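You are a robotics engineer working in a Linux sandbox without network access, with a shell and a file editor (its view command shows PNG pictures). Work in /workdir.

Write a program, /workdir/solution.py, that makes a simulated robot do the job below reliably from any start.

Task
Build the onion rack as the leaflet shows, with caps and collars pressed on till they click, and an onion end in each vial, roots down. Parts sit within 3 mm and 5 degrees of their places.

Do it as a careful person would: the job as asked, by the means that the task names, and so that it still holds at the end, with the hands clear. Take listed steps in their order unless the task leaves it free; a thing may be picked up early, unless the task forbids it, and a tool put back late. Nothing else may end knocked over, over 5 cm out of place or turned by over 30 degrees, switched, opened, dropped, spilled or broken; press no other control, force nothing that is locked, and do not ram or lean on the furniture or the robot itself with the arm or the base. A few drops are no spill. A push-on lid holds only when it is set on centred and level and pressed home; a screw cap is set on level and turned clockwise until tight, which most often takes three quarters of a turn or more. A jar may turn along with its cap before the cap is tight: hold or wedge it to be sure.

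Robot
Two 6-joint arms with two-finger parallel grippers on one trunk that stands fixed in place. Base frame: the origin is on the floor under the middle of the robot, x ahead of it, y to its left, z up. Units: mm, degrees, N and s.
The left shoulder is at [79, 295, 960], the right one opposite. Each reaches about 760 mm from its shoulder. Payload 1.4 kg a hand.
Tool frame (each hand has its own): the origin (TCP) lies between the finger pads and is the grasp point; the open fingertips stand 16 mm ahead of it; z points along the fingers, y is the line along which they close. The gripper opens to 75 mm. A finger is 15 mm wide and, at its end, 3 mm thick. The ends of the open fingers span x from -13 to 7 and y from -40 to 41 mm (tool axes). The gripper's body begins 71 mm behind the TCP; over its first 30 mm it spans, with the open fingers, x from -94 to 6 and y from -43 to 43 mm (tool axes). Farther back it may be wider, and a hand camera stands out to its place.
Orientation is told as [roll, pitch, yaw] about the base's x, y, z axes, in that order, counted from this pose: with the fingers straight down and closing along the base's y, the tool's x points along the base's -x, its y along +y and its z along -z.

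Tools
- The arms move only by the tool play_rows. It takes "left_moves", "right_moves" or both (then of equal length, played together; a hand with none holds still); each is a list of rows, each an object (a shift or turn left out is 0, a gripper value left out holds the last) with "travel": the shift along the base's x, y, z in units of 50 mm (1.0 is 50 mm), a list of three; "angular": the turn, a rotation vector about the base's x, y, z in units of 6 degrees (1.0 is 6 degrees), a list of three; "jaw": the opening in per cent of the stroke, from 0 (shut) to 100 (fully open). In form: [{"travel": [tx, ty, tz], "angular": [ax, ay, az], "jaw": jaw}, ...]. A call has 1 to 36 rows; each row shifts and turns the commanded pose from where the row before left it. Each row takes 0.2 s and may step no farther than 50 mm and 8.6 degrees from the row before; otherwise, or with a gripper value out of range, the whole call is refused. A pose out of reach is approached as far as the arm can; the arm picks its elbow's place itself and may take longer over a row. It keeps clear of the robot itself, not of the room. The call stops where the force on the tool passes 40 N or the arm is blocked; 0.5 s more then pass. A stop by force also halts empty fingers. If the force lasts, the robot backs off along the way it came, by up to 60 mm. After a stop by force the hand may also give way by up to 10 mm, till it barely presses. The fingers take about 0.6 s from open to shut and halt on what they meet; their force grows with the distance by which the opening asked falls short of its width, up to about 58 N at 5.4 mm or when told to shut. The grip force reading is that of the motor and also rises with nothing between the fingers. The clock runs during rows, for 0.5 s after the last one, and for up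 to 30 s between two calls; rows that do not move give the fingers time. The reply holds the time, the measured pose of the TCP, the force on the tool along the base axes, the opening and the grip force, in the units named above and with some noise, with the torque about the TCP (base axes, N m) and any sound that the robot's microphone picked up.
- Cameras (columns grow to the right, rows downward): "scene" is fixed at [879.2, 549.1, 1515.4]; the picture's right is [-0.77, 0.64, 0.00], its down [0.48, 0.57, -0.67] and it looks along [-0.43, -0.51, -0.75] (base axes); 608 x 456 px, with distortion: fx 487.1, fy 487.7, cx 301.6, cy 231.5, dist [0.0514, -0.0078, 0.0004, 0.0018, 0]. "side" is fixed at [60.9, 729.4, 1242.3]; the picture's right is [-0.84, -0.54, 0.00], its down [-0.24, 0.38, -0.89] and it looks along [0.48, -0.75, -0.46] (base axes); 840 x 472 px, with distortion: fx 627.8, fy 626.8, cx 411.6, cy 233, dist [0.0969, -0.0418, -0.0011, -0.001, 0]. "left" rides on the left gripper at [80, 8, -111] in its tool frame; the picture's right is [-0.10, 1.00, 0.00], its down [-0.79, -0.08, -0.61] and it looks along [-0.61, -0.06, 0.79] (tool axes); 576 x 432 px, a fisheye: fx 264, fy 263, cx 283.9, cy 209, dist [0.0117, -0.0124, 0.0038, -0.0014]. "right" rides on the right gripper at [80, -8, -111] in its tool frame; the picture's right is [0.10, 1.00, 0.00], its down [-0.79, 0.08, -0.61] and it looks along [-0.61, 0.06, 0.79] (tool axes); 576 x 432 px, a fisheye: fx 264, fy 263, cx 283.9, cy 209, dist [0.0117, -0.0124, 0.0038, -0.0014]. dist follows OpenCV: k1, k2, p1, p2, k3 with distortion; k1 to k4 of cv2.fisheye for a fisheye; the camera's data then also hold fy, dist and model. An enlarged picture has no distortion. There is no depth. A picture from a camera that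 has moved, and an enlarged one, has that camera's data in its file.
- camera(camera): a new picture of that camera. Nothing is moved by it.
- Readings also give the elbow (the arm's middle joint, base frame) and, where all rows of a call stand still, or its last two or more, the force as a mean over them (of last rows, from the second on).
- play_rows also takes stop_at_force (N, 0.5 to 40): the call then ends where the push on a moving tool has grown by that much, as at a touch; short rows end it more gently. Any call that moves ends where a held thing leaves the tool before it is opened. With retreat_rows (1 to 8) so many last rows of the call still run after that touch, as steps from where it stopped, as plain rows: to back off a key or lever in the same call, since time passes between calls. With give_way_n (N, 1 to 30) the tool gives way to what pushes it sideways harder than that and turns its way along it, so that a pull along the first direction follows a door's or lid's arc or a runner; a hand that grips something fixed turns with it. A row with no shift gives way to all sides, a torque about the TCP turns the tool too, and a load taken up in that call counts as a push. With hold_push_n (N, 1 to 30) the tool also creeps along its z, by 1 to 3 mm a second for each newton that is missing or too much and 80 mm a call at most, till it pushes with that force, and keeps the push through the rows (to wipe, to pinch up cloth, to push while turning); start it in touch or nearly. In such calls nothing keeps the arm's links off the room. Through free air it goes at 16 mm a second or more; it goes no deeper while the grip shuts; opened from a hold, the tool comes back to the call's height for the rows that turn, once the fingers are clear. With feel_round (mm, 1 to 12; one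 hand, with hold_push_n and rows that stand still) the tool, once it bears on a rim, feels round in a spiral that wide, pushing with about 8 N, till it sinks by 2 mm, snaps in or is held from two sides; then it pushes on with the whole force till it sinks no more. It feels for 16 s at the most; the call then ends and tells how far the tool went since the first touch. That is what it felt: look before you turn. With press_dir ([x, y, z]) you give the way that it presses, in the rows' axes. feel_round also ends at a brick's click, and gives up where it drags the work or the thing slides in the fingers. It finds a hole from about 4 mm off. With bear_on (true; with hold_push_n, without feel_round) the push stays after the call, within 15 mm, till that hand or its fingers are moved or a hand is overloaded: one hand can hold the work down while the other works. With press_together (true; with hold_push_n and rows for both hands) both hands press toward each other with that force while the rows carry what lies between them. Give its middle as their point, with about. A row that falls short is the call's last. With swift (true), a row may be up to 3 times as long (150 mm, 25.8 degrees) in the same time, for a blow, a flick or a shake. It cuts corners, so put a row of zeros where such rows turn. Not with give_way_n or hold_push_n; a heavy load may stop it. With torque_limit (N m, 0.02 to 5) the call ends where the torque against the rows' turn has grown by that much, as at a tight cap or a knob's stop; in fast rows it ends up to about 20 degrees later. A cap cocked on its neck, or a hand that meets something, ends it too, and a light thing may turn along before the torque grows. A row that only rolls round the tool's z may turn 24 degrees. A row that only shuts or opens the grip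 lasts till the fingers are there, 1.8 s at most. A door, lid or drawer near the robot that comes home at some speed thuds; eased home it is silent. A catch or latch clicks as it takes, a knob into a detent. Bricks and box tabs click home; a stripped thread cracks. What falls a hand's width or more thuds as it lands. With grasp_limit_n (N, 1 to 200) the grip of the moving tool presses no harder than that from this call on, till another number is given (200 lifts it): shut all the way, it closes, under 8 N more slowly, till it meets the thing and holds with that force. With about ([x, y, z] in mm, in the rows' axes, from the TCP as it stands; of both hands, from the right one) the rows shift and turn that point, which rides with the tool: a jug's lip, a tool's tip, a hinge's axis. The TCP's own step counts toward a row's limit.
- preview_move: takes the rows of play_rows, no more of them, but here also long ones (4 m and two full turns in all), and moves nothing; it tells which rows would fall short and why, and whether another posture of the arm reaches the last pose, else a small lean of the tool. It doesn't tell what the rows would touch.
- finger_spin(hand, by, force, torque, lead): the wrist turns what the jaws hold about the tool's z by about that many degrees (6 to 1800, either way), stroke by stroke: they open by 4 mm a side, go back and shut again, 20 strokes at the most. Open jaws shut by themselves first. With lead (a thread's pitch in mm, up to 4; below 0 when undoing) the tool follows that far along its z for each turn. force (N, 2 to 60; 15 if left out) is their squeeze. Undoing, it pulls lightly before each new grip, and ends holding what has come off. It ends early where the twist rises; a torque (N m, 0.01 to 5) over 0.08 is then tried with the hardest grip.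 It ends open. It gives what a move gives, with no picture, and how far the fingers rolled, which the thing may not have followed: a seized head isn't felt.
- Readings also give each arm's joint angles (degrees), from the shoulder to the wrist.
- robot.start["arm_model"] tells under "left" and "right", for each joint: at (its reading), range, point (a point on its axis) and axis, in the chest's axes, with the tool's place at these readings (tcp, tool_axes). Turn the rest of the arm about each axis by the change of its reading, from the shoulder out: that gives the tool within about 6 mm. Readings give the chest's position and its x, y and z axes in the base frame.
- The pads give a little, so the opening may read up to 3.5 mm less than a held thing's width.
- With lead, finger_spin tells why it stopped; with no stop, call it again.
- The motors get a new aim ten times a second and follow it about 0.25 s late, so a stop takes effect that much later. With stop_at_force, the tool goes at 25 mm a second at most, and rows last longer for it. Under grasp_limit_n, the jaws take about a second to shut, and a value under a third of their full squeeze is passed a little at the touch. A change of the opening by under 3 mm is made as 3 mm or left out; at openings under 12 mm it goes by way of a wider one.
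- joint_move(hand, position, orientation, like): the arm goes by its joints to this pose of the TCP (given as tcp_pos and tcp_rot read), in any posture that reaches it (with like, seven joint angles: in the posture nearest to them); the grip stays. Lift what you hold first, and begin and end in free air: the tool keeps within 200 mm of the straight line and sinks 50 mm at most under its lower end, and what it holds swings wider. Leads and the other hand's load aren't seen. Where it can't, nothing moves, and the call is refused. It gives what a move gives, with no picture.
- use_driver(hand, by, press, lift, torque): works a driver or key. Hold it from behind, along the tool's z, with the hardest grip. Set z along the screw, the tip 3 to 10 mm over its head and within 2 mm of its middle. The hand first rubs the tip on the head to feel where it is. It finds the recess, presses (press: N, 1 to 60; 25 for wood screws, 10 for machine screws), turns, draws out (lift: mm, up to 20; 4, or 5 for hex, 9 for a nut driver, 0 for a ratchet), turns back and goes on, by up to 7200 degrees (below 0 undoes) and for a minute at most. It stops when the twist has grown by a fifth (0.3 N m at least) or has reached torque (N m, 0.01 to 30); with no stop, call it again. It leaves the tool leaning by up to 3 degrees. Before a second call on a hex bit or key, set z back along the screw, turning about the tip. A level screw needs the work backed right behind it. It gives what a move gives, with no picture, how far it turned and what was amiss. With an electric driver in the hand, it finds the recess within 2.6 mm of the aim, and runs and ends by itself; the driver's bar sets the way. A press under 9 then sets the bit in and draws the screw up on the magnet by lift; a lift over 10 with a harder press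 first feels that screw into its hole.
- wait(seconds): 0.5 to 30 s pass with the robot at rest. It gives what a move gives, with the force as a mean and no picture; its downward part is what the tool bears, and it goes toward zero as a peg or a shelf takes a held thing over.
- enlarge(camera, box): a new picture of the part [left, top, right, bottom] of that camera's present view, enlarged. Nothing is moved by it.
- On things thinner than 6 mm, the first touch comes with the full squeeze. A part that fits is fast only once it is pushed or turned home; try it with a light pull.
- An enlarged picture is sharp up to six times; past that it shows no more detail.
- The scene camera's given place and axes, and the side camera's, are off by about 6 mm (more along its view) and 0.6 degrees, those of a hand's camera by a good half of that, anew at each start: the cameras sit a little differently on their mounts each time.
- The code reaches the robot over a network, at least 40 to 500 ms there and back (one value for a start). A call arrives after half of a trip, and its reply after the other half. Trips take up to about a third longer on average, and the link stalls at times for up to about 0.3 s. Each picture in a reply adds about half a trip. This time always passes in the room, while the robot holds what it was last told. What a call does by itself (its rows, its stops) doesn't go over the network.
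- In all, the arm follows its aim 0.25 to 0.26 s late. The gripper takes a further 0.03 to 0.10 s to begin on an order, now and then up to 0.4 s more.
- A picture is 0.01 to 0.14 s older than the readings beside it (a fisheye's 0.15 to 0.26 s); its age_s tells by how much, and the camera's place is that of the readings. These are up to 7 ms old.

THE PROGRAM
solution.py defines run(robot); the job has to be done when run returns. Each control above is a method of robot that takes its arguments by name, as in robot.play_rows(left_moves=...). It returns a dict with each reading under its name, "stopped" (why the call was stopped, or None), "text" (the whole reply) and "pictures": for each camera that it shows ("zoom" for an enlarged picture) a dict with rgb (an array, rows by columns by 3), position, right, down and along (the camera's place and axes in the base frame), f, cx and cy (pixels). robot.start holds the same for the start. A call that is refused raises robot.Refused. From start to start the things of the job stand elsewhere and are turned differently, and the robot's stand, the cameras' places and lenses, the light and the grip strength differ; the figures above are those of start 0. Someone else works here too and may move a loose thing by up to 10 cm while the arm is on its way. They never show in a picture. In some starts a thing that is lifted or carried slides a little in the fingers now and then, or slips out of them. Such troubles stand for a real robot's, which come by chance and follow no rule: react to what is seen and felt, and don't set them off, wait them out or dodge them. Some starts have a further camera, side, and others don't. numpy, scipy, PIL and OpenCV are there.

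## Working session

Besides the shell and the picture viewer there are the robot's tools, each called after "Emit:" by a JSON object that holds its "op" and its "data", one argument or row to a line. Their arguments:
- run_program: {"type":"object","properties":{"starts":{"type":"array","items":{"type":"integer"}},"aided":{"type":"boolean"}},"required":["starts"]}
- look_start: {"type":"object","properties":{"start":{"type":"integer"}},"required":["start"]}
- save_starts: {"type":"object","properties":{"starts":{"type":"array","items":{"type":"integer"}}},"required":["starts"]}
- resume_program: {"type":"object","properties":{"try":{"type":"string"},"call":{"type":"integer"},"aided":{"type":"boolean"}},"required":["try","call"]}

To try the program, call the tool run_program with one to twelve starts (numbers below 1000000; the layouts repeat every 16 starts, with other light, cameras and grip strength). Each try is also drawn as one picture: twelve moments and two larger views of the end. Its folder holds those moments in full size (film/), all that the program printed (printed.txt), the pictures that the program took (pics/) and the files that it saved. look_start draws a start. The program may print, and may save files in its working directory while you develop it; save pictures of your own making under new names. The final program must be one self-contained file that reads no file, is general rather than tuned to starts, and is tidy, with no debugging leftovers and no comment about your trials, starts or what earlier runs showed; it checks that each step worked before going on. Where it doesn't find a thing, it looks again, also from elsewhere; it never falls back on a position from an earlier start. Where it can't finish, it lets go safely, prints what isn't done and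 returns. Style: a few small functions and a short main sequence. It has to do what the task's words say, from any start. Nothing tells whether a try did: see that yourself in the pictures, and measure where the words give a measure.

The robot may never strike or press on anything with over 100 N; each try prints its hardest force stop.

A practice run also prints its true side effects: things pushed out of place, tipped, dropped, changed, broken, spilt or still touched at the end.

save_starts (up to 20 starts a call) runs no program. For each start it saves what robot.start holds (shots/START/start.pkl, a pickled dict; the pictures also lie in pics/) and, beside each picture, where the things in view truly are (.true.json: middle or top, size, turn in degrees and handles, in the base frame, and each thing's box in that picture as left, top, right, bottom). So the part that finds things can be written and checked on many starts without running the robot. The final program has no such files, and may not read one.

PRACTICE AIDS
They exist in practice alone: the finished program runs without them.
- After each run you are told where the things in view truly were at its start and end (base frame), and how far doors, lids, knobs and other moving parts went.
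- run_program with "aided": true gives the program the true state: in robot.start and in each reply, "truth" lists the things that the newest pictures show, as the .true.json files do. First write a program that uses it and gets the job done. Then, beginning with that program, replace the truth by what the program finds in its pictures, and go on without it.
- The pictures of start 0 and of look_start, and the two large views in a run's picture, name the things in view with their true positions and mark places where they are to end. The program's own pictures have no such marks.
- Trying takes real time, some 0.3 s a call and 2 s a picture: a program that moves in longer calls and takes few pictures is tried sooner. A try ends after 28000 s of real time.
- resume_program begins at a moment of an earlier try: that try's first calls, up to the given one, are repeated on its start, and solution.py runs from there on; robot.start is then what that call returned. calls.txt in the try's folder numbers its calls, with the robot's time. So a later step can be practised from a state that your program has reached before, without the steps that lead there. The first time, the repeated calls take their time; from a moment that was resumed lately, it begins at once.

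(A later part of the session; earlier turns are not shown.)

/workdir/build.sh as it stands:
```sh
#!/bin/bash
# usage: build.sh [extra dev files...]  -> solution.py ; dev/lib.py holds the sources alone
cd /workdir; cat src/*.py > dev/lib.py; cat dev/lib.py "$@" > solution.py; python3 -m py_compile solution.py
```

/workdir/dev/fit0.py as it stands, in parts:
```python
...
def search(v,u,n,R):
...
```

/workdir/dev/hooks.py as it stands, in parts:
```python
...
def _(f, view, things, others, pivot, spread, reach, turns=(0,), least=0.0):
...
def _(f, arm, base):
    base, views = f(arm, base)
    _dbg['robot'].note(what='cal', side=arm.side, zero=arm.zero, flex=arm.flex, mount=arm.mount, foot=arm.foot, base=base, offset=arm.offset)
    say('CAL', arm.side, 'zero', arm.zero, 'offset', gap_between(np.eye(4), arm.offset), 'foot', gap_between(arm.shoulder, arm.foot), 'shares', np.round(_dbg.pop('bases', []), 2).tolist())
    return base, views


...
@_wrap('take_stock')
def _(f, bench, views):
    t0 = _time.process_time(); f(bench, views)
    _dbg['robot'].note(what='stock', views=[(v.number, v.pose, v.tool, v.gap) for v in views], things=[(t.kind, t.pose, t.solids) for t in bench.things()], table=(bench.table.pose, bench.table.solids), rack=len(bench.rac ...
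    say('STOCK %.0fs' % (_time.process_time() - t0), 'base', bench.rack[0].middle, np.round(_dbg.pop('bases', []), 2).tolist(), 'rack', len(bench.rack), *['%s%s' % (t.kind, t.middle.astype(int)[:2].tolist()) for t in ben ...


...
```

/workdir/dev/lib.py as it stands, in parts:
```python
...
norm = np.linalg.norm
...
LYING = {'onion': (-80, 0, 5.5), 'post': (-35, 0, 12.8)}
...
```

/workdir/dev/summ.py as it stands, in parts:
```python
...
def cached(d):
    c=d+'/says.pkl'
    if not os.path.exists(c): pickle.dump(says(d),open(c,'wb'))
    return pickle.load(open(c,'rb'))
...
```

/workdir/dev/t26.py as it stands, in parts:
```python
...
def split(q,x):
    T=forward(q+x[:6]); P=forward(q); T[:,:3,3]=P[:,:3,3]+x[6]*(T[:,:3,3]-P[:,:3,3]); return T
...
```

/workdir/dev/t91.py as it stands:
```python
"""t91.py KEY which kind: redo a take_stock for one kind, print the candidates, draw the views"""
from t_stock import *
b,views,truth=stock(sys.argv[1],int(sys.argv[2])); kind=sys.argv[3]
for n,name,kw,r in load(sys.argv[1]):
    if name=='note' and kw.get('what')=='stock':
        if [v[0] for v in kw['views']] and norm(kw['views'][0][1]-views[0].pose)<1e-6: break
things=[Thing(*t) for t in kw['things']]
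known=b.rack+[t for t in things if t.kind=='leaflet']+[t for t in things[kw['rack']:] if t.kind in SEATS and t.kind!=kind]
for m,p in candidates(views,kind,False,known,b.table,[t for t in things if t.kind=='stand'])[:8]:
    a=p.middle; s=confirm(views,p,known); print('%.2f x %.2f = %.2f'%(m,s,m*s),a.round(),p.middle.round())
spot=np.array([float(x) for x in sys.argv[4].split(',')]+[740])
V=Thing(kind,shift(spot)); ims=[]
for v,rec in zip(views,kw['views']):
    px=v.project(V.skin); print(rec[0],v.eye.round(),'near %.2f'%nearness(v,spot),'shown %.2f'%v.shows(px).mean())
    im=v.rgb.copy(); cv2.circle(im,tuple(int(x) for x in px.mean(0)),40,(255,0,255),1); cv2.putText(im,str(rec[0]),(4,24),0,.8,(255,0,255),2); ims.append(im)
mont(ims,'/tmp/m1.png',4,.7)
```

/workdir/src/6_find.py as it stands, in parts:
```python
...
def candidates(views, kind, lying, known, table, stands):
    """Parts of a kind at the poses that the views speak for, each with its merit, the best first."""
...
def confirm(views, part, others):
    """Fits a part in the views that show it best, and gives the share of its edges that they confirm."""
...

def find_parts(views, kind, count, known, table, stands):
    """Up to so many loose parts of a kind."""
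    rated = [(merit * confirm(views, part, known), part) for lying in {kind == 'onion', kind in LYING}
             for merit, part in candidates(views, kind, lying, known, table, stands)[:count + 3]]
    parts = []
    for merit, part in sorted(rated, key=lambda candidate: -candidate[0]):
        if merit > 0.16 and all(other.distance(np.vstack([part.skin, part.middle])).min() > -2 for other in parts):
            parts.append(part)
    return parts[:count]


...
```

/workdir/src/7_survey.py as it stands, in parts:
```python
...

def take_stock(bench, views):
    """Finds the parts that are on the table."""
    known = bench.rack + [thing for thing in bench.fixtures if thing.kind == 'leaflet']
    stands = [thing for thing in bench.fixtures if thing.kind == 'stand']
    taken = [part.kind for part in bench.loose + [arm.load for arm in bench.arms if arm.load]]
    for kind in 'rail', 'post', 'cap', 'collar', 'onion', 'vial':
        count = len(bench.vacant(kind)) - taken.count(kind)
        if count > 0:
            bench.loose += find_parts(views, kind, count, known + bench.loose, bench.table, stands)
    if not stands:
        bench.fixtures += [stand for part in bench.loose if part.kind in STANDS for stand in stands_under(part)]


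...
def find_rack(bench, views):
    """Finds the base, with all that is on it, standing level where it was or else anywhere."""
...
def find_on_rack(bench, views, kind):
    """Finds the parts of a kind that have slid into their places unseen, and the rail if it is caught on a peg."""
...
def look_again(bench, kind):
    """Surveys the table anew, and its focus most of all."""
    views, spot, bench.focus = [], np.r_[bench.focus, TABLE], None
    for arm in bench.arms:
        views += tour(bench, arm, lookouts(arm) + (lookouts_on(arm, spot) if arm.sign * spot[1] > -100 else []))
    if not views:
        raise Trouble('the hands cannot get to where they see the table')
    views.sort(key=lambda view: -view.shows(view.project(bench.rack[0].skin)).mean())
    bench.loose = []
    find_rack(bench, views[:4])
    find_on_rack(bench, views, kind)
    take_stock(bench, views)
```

View /tmp/m1.png

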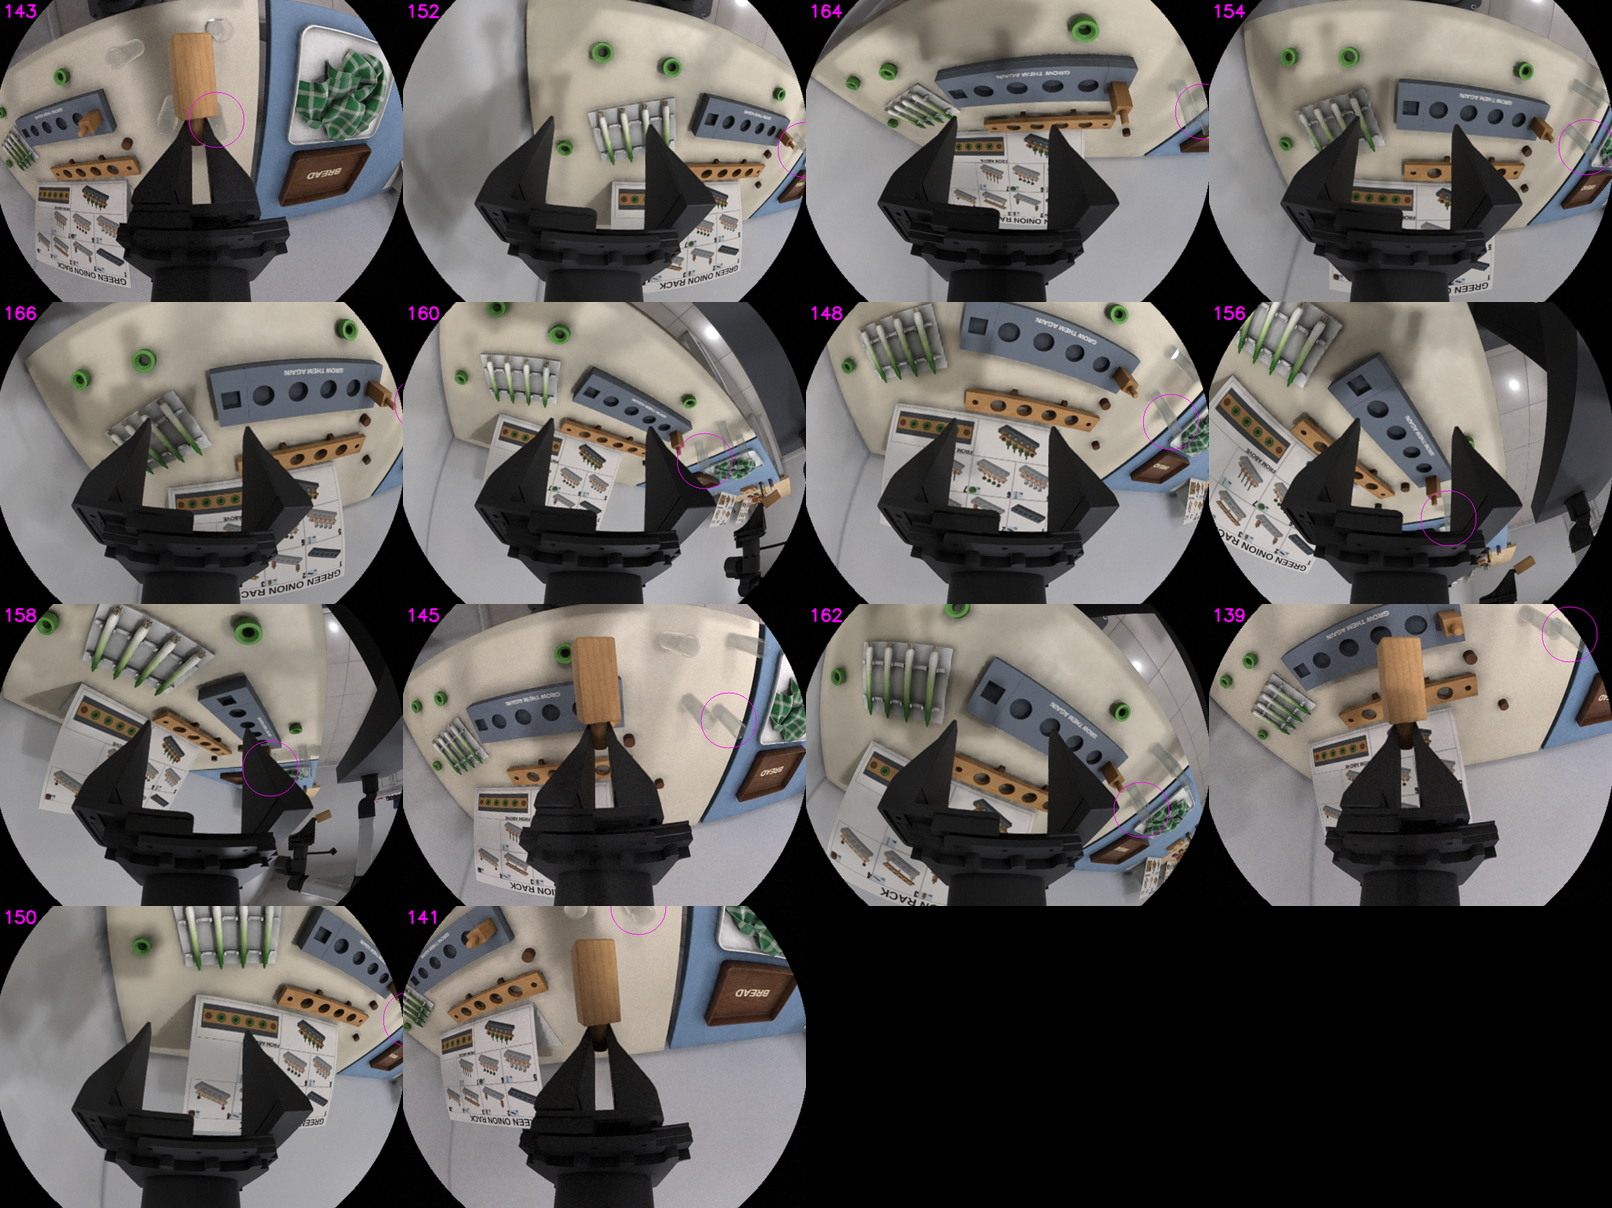

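```bash
cd /workdir/dev; export OMP_NUM_THREADS=1 OPENBLAS_NUM_THREADS=1; cat > t92.py <<'EOF'
"""outcome of each planned move by kind and hold"""
from summ import *
import numpy as np, collections
R={}
for d in sorted(glob.glob('/workdir/runs/0[2-9]*')):
    k=int(d.split('/')[-1][:3])
    if not os.path.exists(d+'/log.pkl') or not (k in (22,23,27,28,29,32,35,39) or k>=42): continue
    cur=None
    for n,t in cached(d):
        if t.startswith('PLAN'):
            w=t.split(); h=np.array(re.search(r'hold \[(.*?)\]',t).group(1).split(),float)
            cur=['']; R.setdefault((w[1],w[3],'peg' if w[1]=='post' and h[2]>68 else ''),[]).append(cur)
        elif cur is None: continue
        elif 'TROUBLE' in t: cur[0]+='S' if 'slipped' in t else 'R' if 'cannot be put' in t else 'L' if 'not where' in t else 'N' if 'does not go' in t else 'M' if 'close properly' in t else 'T'; cur=None
        elif 'enter False' in t: cur[0]+='e'
        elif 'sink False' in t: cur[0]+='s'
        elif 'press False' in t: cur[0]+='p'
        elif 'REJECTED' in t: cur[0]+='X'
for k in sorted(R): print(k,len(R[k]),dict(collections.Counter(x[0] or 'ok' for x in R[k]).most_common()))
EOF
python t92.py
```

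```text
('cap', 'final', '') 219 {'ok': 186, 'e': 18, 'L': 9, 'ee': 3, 'T': 2, 'eeeeN': 1}
('cap', 'relay', '') 9 {'ok': 9}
('collar', 'final', '') 412 {'ok': 353, 'e': 37, 'ee': 10, 'L': 6, 'eeee': 3, 'T': 1, 'eee': 1, 'eeeeeN': 1}
('onion', 'final', '') 413 {'ok': 395, 'T': 6, 'L': 4, 'e': 3, 'S': 3, 'ee': 1, 'M': 1}
('onion', 'relay', '') 122 {'ok': 115, 'L': 3, 'S': 2, 'M': 2}
('post', 'final', '') 218 {'ok': 207, 'e': 7, 'T': 3, 'eeeR': 1}
('post', 'final', 'peg') 11 {'ok': 7, 'eeeeeN': 2, 'S': 1, 'e': 1}
('post', 'relay', '') 3 {'ok': 2, 'L': 1}
('rail', 'final', '') 150 {'ok': 98, 'M': 16, 'R': 15, 'e': 7, 'S': 7, 'T': 3, 'eeeeeN': 2, 'XT': 1, 'eR': 1}
('vial', 'final', '') 440 {'ok': 395, 'L': 23, 's': 10, 'e': 4, 'M': 3, 'T': 2, 'ses': 1, 'S': 1, 'sL': 1}
```

```bash
cd /workdir && python - <<'EOF'
def sub(path, old, new):
    s=open(path).read(); assert s.count(old)==1,(path,old,s.count(old)); open(path,'w').write(s.replace(old,new))
sub('src/6_find.py','''def find_parts(views, kind, count, known, table, stands):
    """Up to so many loose parts of a kind."""
    rated = [(merit * confirm(views, part, known), part) for lying in {kind == 'onion', kind in LYING}
             for merit, part in candidates(views, kind, lying, known, table, stands)[:count + 3]]
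''','''def find_parts(views, kind, count, known, table, stands, earlier):
    """Up to so many loose parts of a kind. One that an earlier look showed counts as if it were faintly seen."""
    rated = [(merit * confirm(views, part, known), part) for lying in {kind == 'onion', kind in LYING}
             for merit, part in candidates(views, kind, lying, known, table, stands)[:count + 3]]
    rated += [(0.2, part) for part in earlier if part.kind == kind]
''')
sub('src/7_survey.py','def take_stock(bench, views):','def take_stock(bench, views, earlier=()):')
sub('src/7_survey.py','known + bench.loose, bench.table, stands)','known + bench.loose, bench.table, stands, earlier)')
sub('src/7_survey.py','''    bench.loose = []
    find_rack(bench, views[:4])
    find_on_rack(bench, views, kind)
    take_stock(bench, views)''','''    earlier = [part for part in bench.loose if norm((part.skin - spot)[:, :2], axis=1).min() > 40]
    bench.loose = []
    find_rack(bench, views[:4])
    find_on_rack(bench, views, kind)
    take_stock(bench, views, earlier)''')
sub('dev/hooks.py','''def _(f, bench, views):
    t0 = _time.process_time(); f(bench, views)''','''def _(f, bench, views, *a):
    t0 = _time.process_time(); f(bench, views, *a)''')
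EOF
./build.sh; cd dev; export OMP_NUM_THREADS=1 OPENBLAS_NUM_THREADS=1; cat load.py; cat dbg.py | head -50; python t91.py 042_start232 2 vial 423,-59 | head -8
```

```text
import cv2, pickle, glob, os, numpy as np
from PIL import Image
def rundir(k):
    return sorted(glob.glob(f'/workdir/runs/{k}*'))[0] if isinstance(k,str) else sorted(glob.glob(f'/workdir/runs/{k:03d}_*'))[0]
def load(k, pixels=True):
    d=rundir(k); out=[]; cnt={}
    with open(d+'/log.pkl','rb') as f:
        while True:
            try: n,name,kw,r=pickle.load(f)
            except EOFError: break
            if pixels:
                for c,p in r.get('pictures',{}).items():
                    if 'png' in p: p['rgb']=cv2.imdecode(p['png'],1)
                    else:
                        k=cnt.get(c,0); cnt[c]=k+1
                        p['rgb']=np.array(Image.open(sorted(glob.glob(f'{d}/pics/*_{c}.png'))[k]).convert('RGB'))
            out.append((n,name,kw,r))
    return out
"""Offline helpers."""
import sys; sys.path[:0]=['/workdir','/workdir/dev']
from lib import *
from load import load
from mont import mont
np.set_printoptions(precision=2,suppress=True,linewidth=170)
def draw(view,things,others=(),col=(255,0,0),img=None,s=1):
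    if img is None:
        img=cv2.resize(view.rgb,None,fx=s,fy=s,interpolation=cv2.INTER_CUBIC)
    pts,_,_=visible_edges(view,things,others)
    for u,v in (view.project(pts)+.5)*s-.5:
        cv2.circle(img,(int(round(u)),int(round(v))),0 if s*view.focal[0]<500 else 1,col,-1)
    return img
class Fake:
    def __init__(s,start): s.start=start
def tpose(t,h):
    return shift(np.array(t['centre'])-[0,0,h/2])@turn('z',t.get('turn',0))
def survey_of(key):
    """views with calibrated poses, base, arms, truth moved into the program's world"""
    L=load(key); st=L[0][3]; arms={s:Arm(Fake(st),s) for s in('left','right')}; views=[]; truth=[]
    pics={'left':[],'right':[]}
    for n,name,kw,r in L:
        for t in r.get('truth',[]):
            if not any(t['name']==s['name'] and t['centre']==s['centre'] for s in truth): truth.append(t)
        if name=="play_rows":
            a=arms["left" if "left_moves" in kw else "right"]; a.reply=r; m=a.joints(a.reading); a.q=np.clip(a.q,m-PLAY,m+PLAY)
        if name=="camera": r["pictures"][kw["camera"]]["state"]=(arms[kw["camera"]].reply,arms[kw["camera"]].q)
        if name=='camera': pics[kw['camera']].append(r['pictures'][kw['camera']])
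        if name=='note' and kw.get('what')=='cal':
            a=arms[kw['side']]; a.zero,a.flex,a.mount,a.foot=kw['zero'],kw['flex'],kw['mount'],kw['foot']; base=kw['base']
            for p in pics[kw['side']]:
                a.reply,a.q=p["state"]; v=a.view(p); v.side=a.side; views.append(v)
    b=[t for t in truth if t['name']=='slate base'][0]
    B=shift(*b['centre'][:2],740)@turn('z',b['yaw'])
    if B[:3,0]@base[:3,0]<0: B=B@turn('z',180)
    W=base@inv(B)
    kinds={'slate base':'base','square post':'post','vial rail':'rail','growing vial':'vial','green onion end':'onion','post cap':'cap','vial collar':'collar'}
    things=[]
    for t in truth:
        k=kinds[t['name']]; h=SHAPES[k][-1][4]
        P=W@shift(t['centre'])@turn('z',t['yaw'])
        if k=='onion': P=P@turn('x',-90)
        things.append(Thing(k,P@shift(0,0,-h/2)))
    return views,base,arms,things
def trace(key,side,first=0,last=10**9):
    """commanded (accumulated) and read joint angles per call"""
    L=load(key,pixels=False); a=Arm(Fake({**L[0][3],'pictures':load_start_pics(key)}),side); aim=a.reading; out=[]
    for n,name,kw,r in L[1:]:
        if name=='play_rows' and side+'_moves' in kw:
            path=[]
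0.35 x 0.30 = 0.11 [ 317. -460.  784.] [ 325. -456.  784.]
0.34 x 0.37 = 0.12 [ 565. -332.  784.] [ 567. -332.  784.]
0.32 x 0.34 = 0.11 [401. -76. 784.] [402. -71. 784.]
0.31 x 0.37 = 0.11 [ 533. -328.  784.] [ 530. -329.  784.]
0.29 x 0.21 = 0.06 [ 297. -496.  784.] [ 293. -496.  784.]
0.29 x 0.20 = 0.06 [ 301. -180.  784.] [ 293. -178.  784.]
0.27 x 0.31 = 0.09 [453. -68. 784.] [451. -73. 784.]
0.27 x 0.36 = 0.10 [ 537. -292.  784.] [ 530. -297.  784.]
```

View /tmp/m1.png

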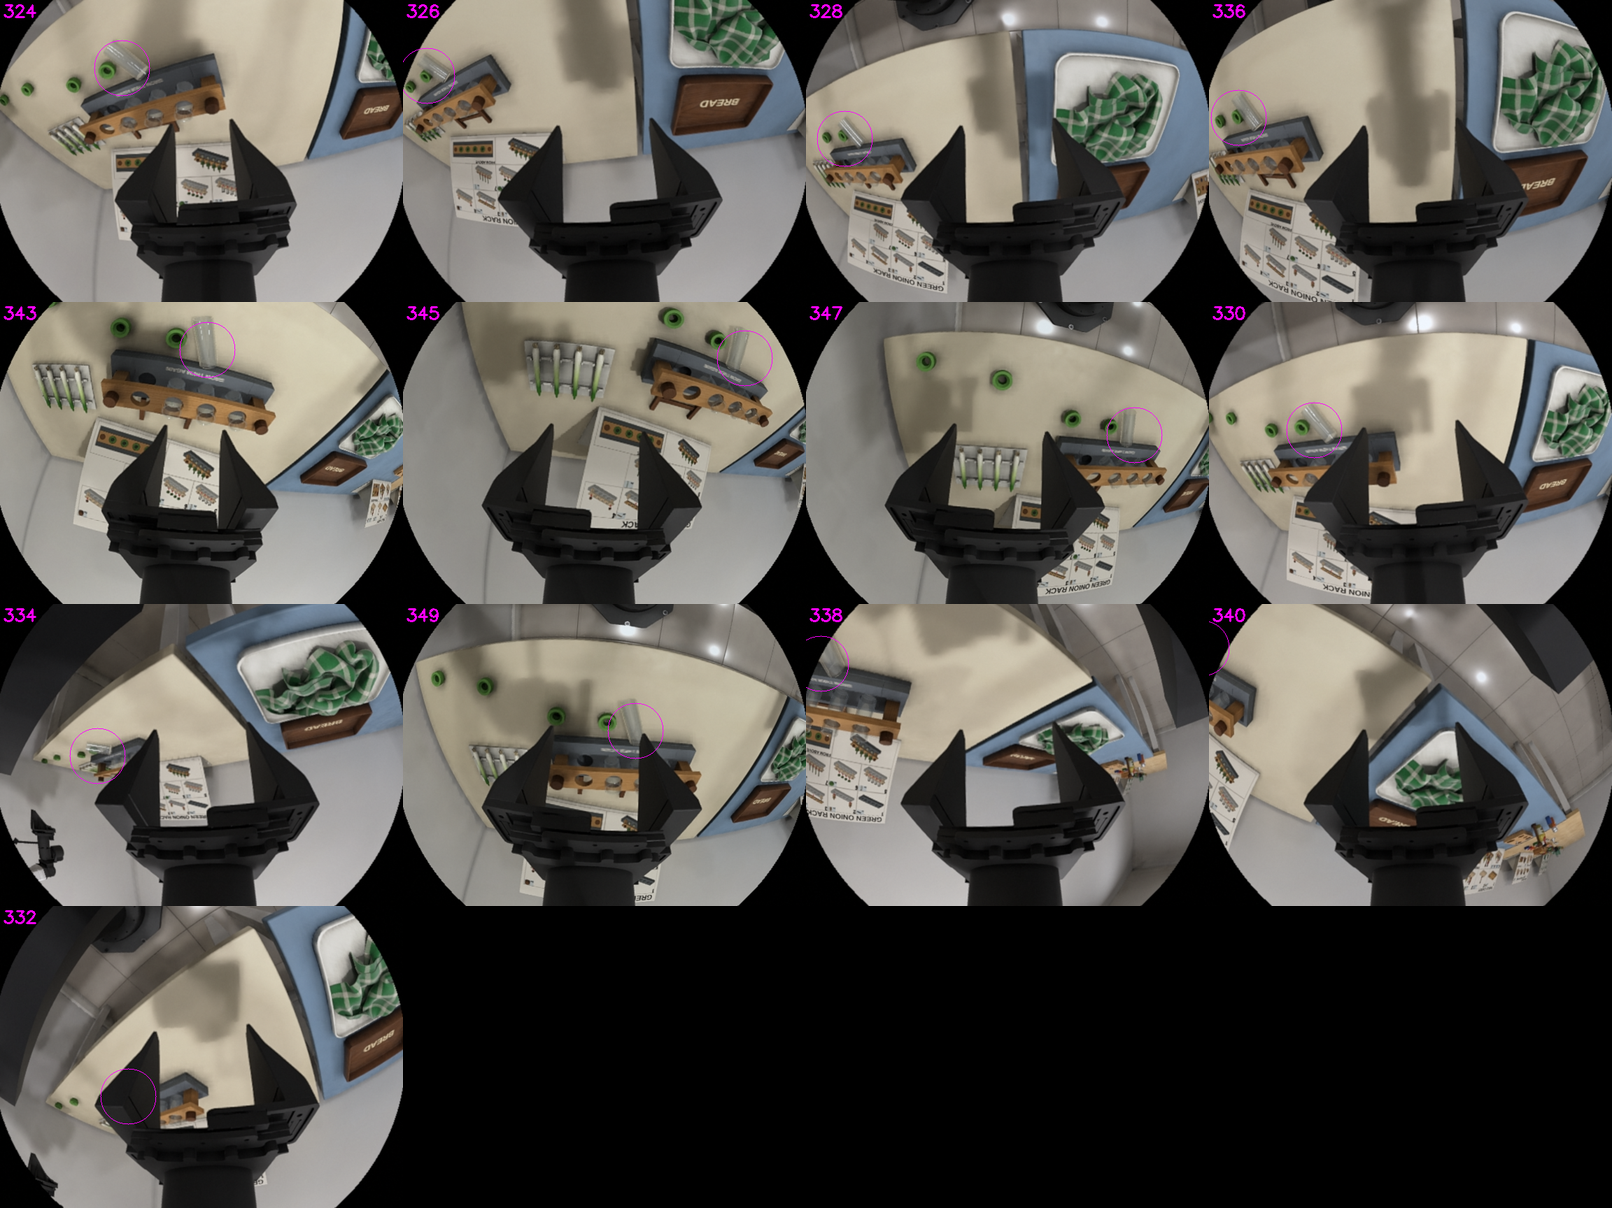

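```bash
cd /workdir && ls && cat build.sh && wc -l src/* solution.py && awk 'length>120' solution.py | wc -l && ls old
```

```text
__pycache__
build.sh
cases
dev
lib_truth.py
mont.py
old
pics
runs
shots
solution.py
src
start0
#!/bin/bash
# usage: build.sh [extra dev files...]  -> solution.py ; dev/lib.py holds the sources alone
cd /workdir; cat src/*.py > dev/lib.py; cat dev/lib.py "$@" > solution.py; python3 -m py_compile solution.py
    96 src/1_geometry.py
   159 src/2_parts.py
   183 src/3_vision.py
   246 src/4_arm.py
   169 src/5_plan.py
   210 src/6_find.py
   193 src/7_survey.py
   301 src/8_handle.py
    97 src/9_job.py
  1654 solution.py
  3308 total
0
src_a
src_b
src_c
src_d
src_e
src_f
src_g
src_h
src_i
src_j
src_k
src_l
src_m
src_n
src_o
src_p
```

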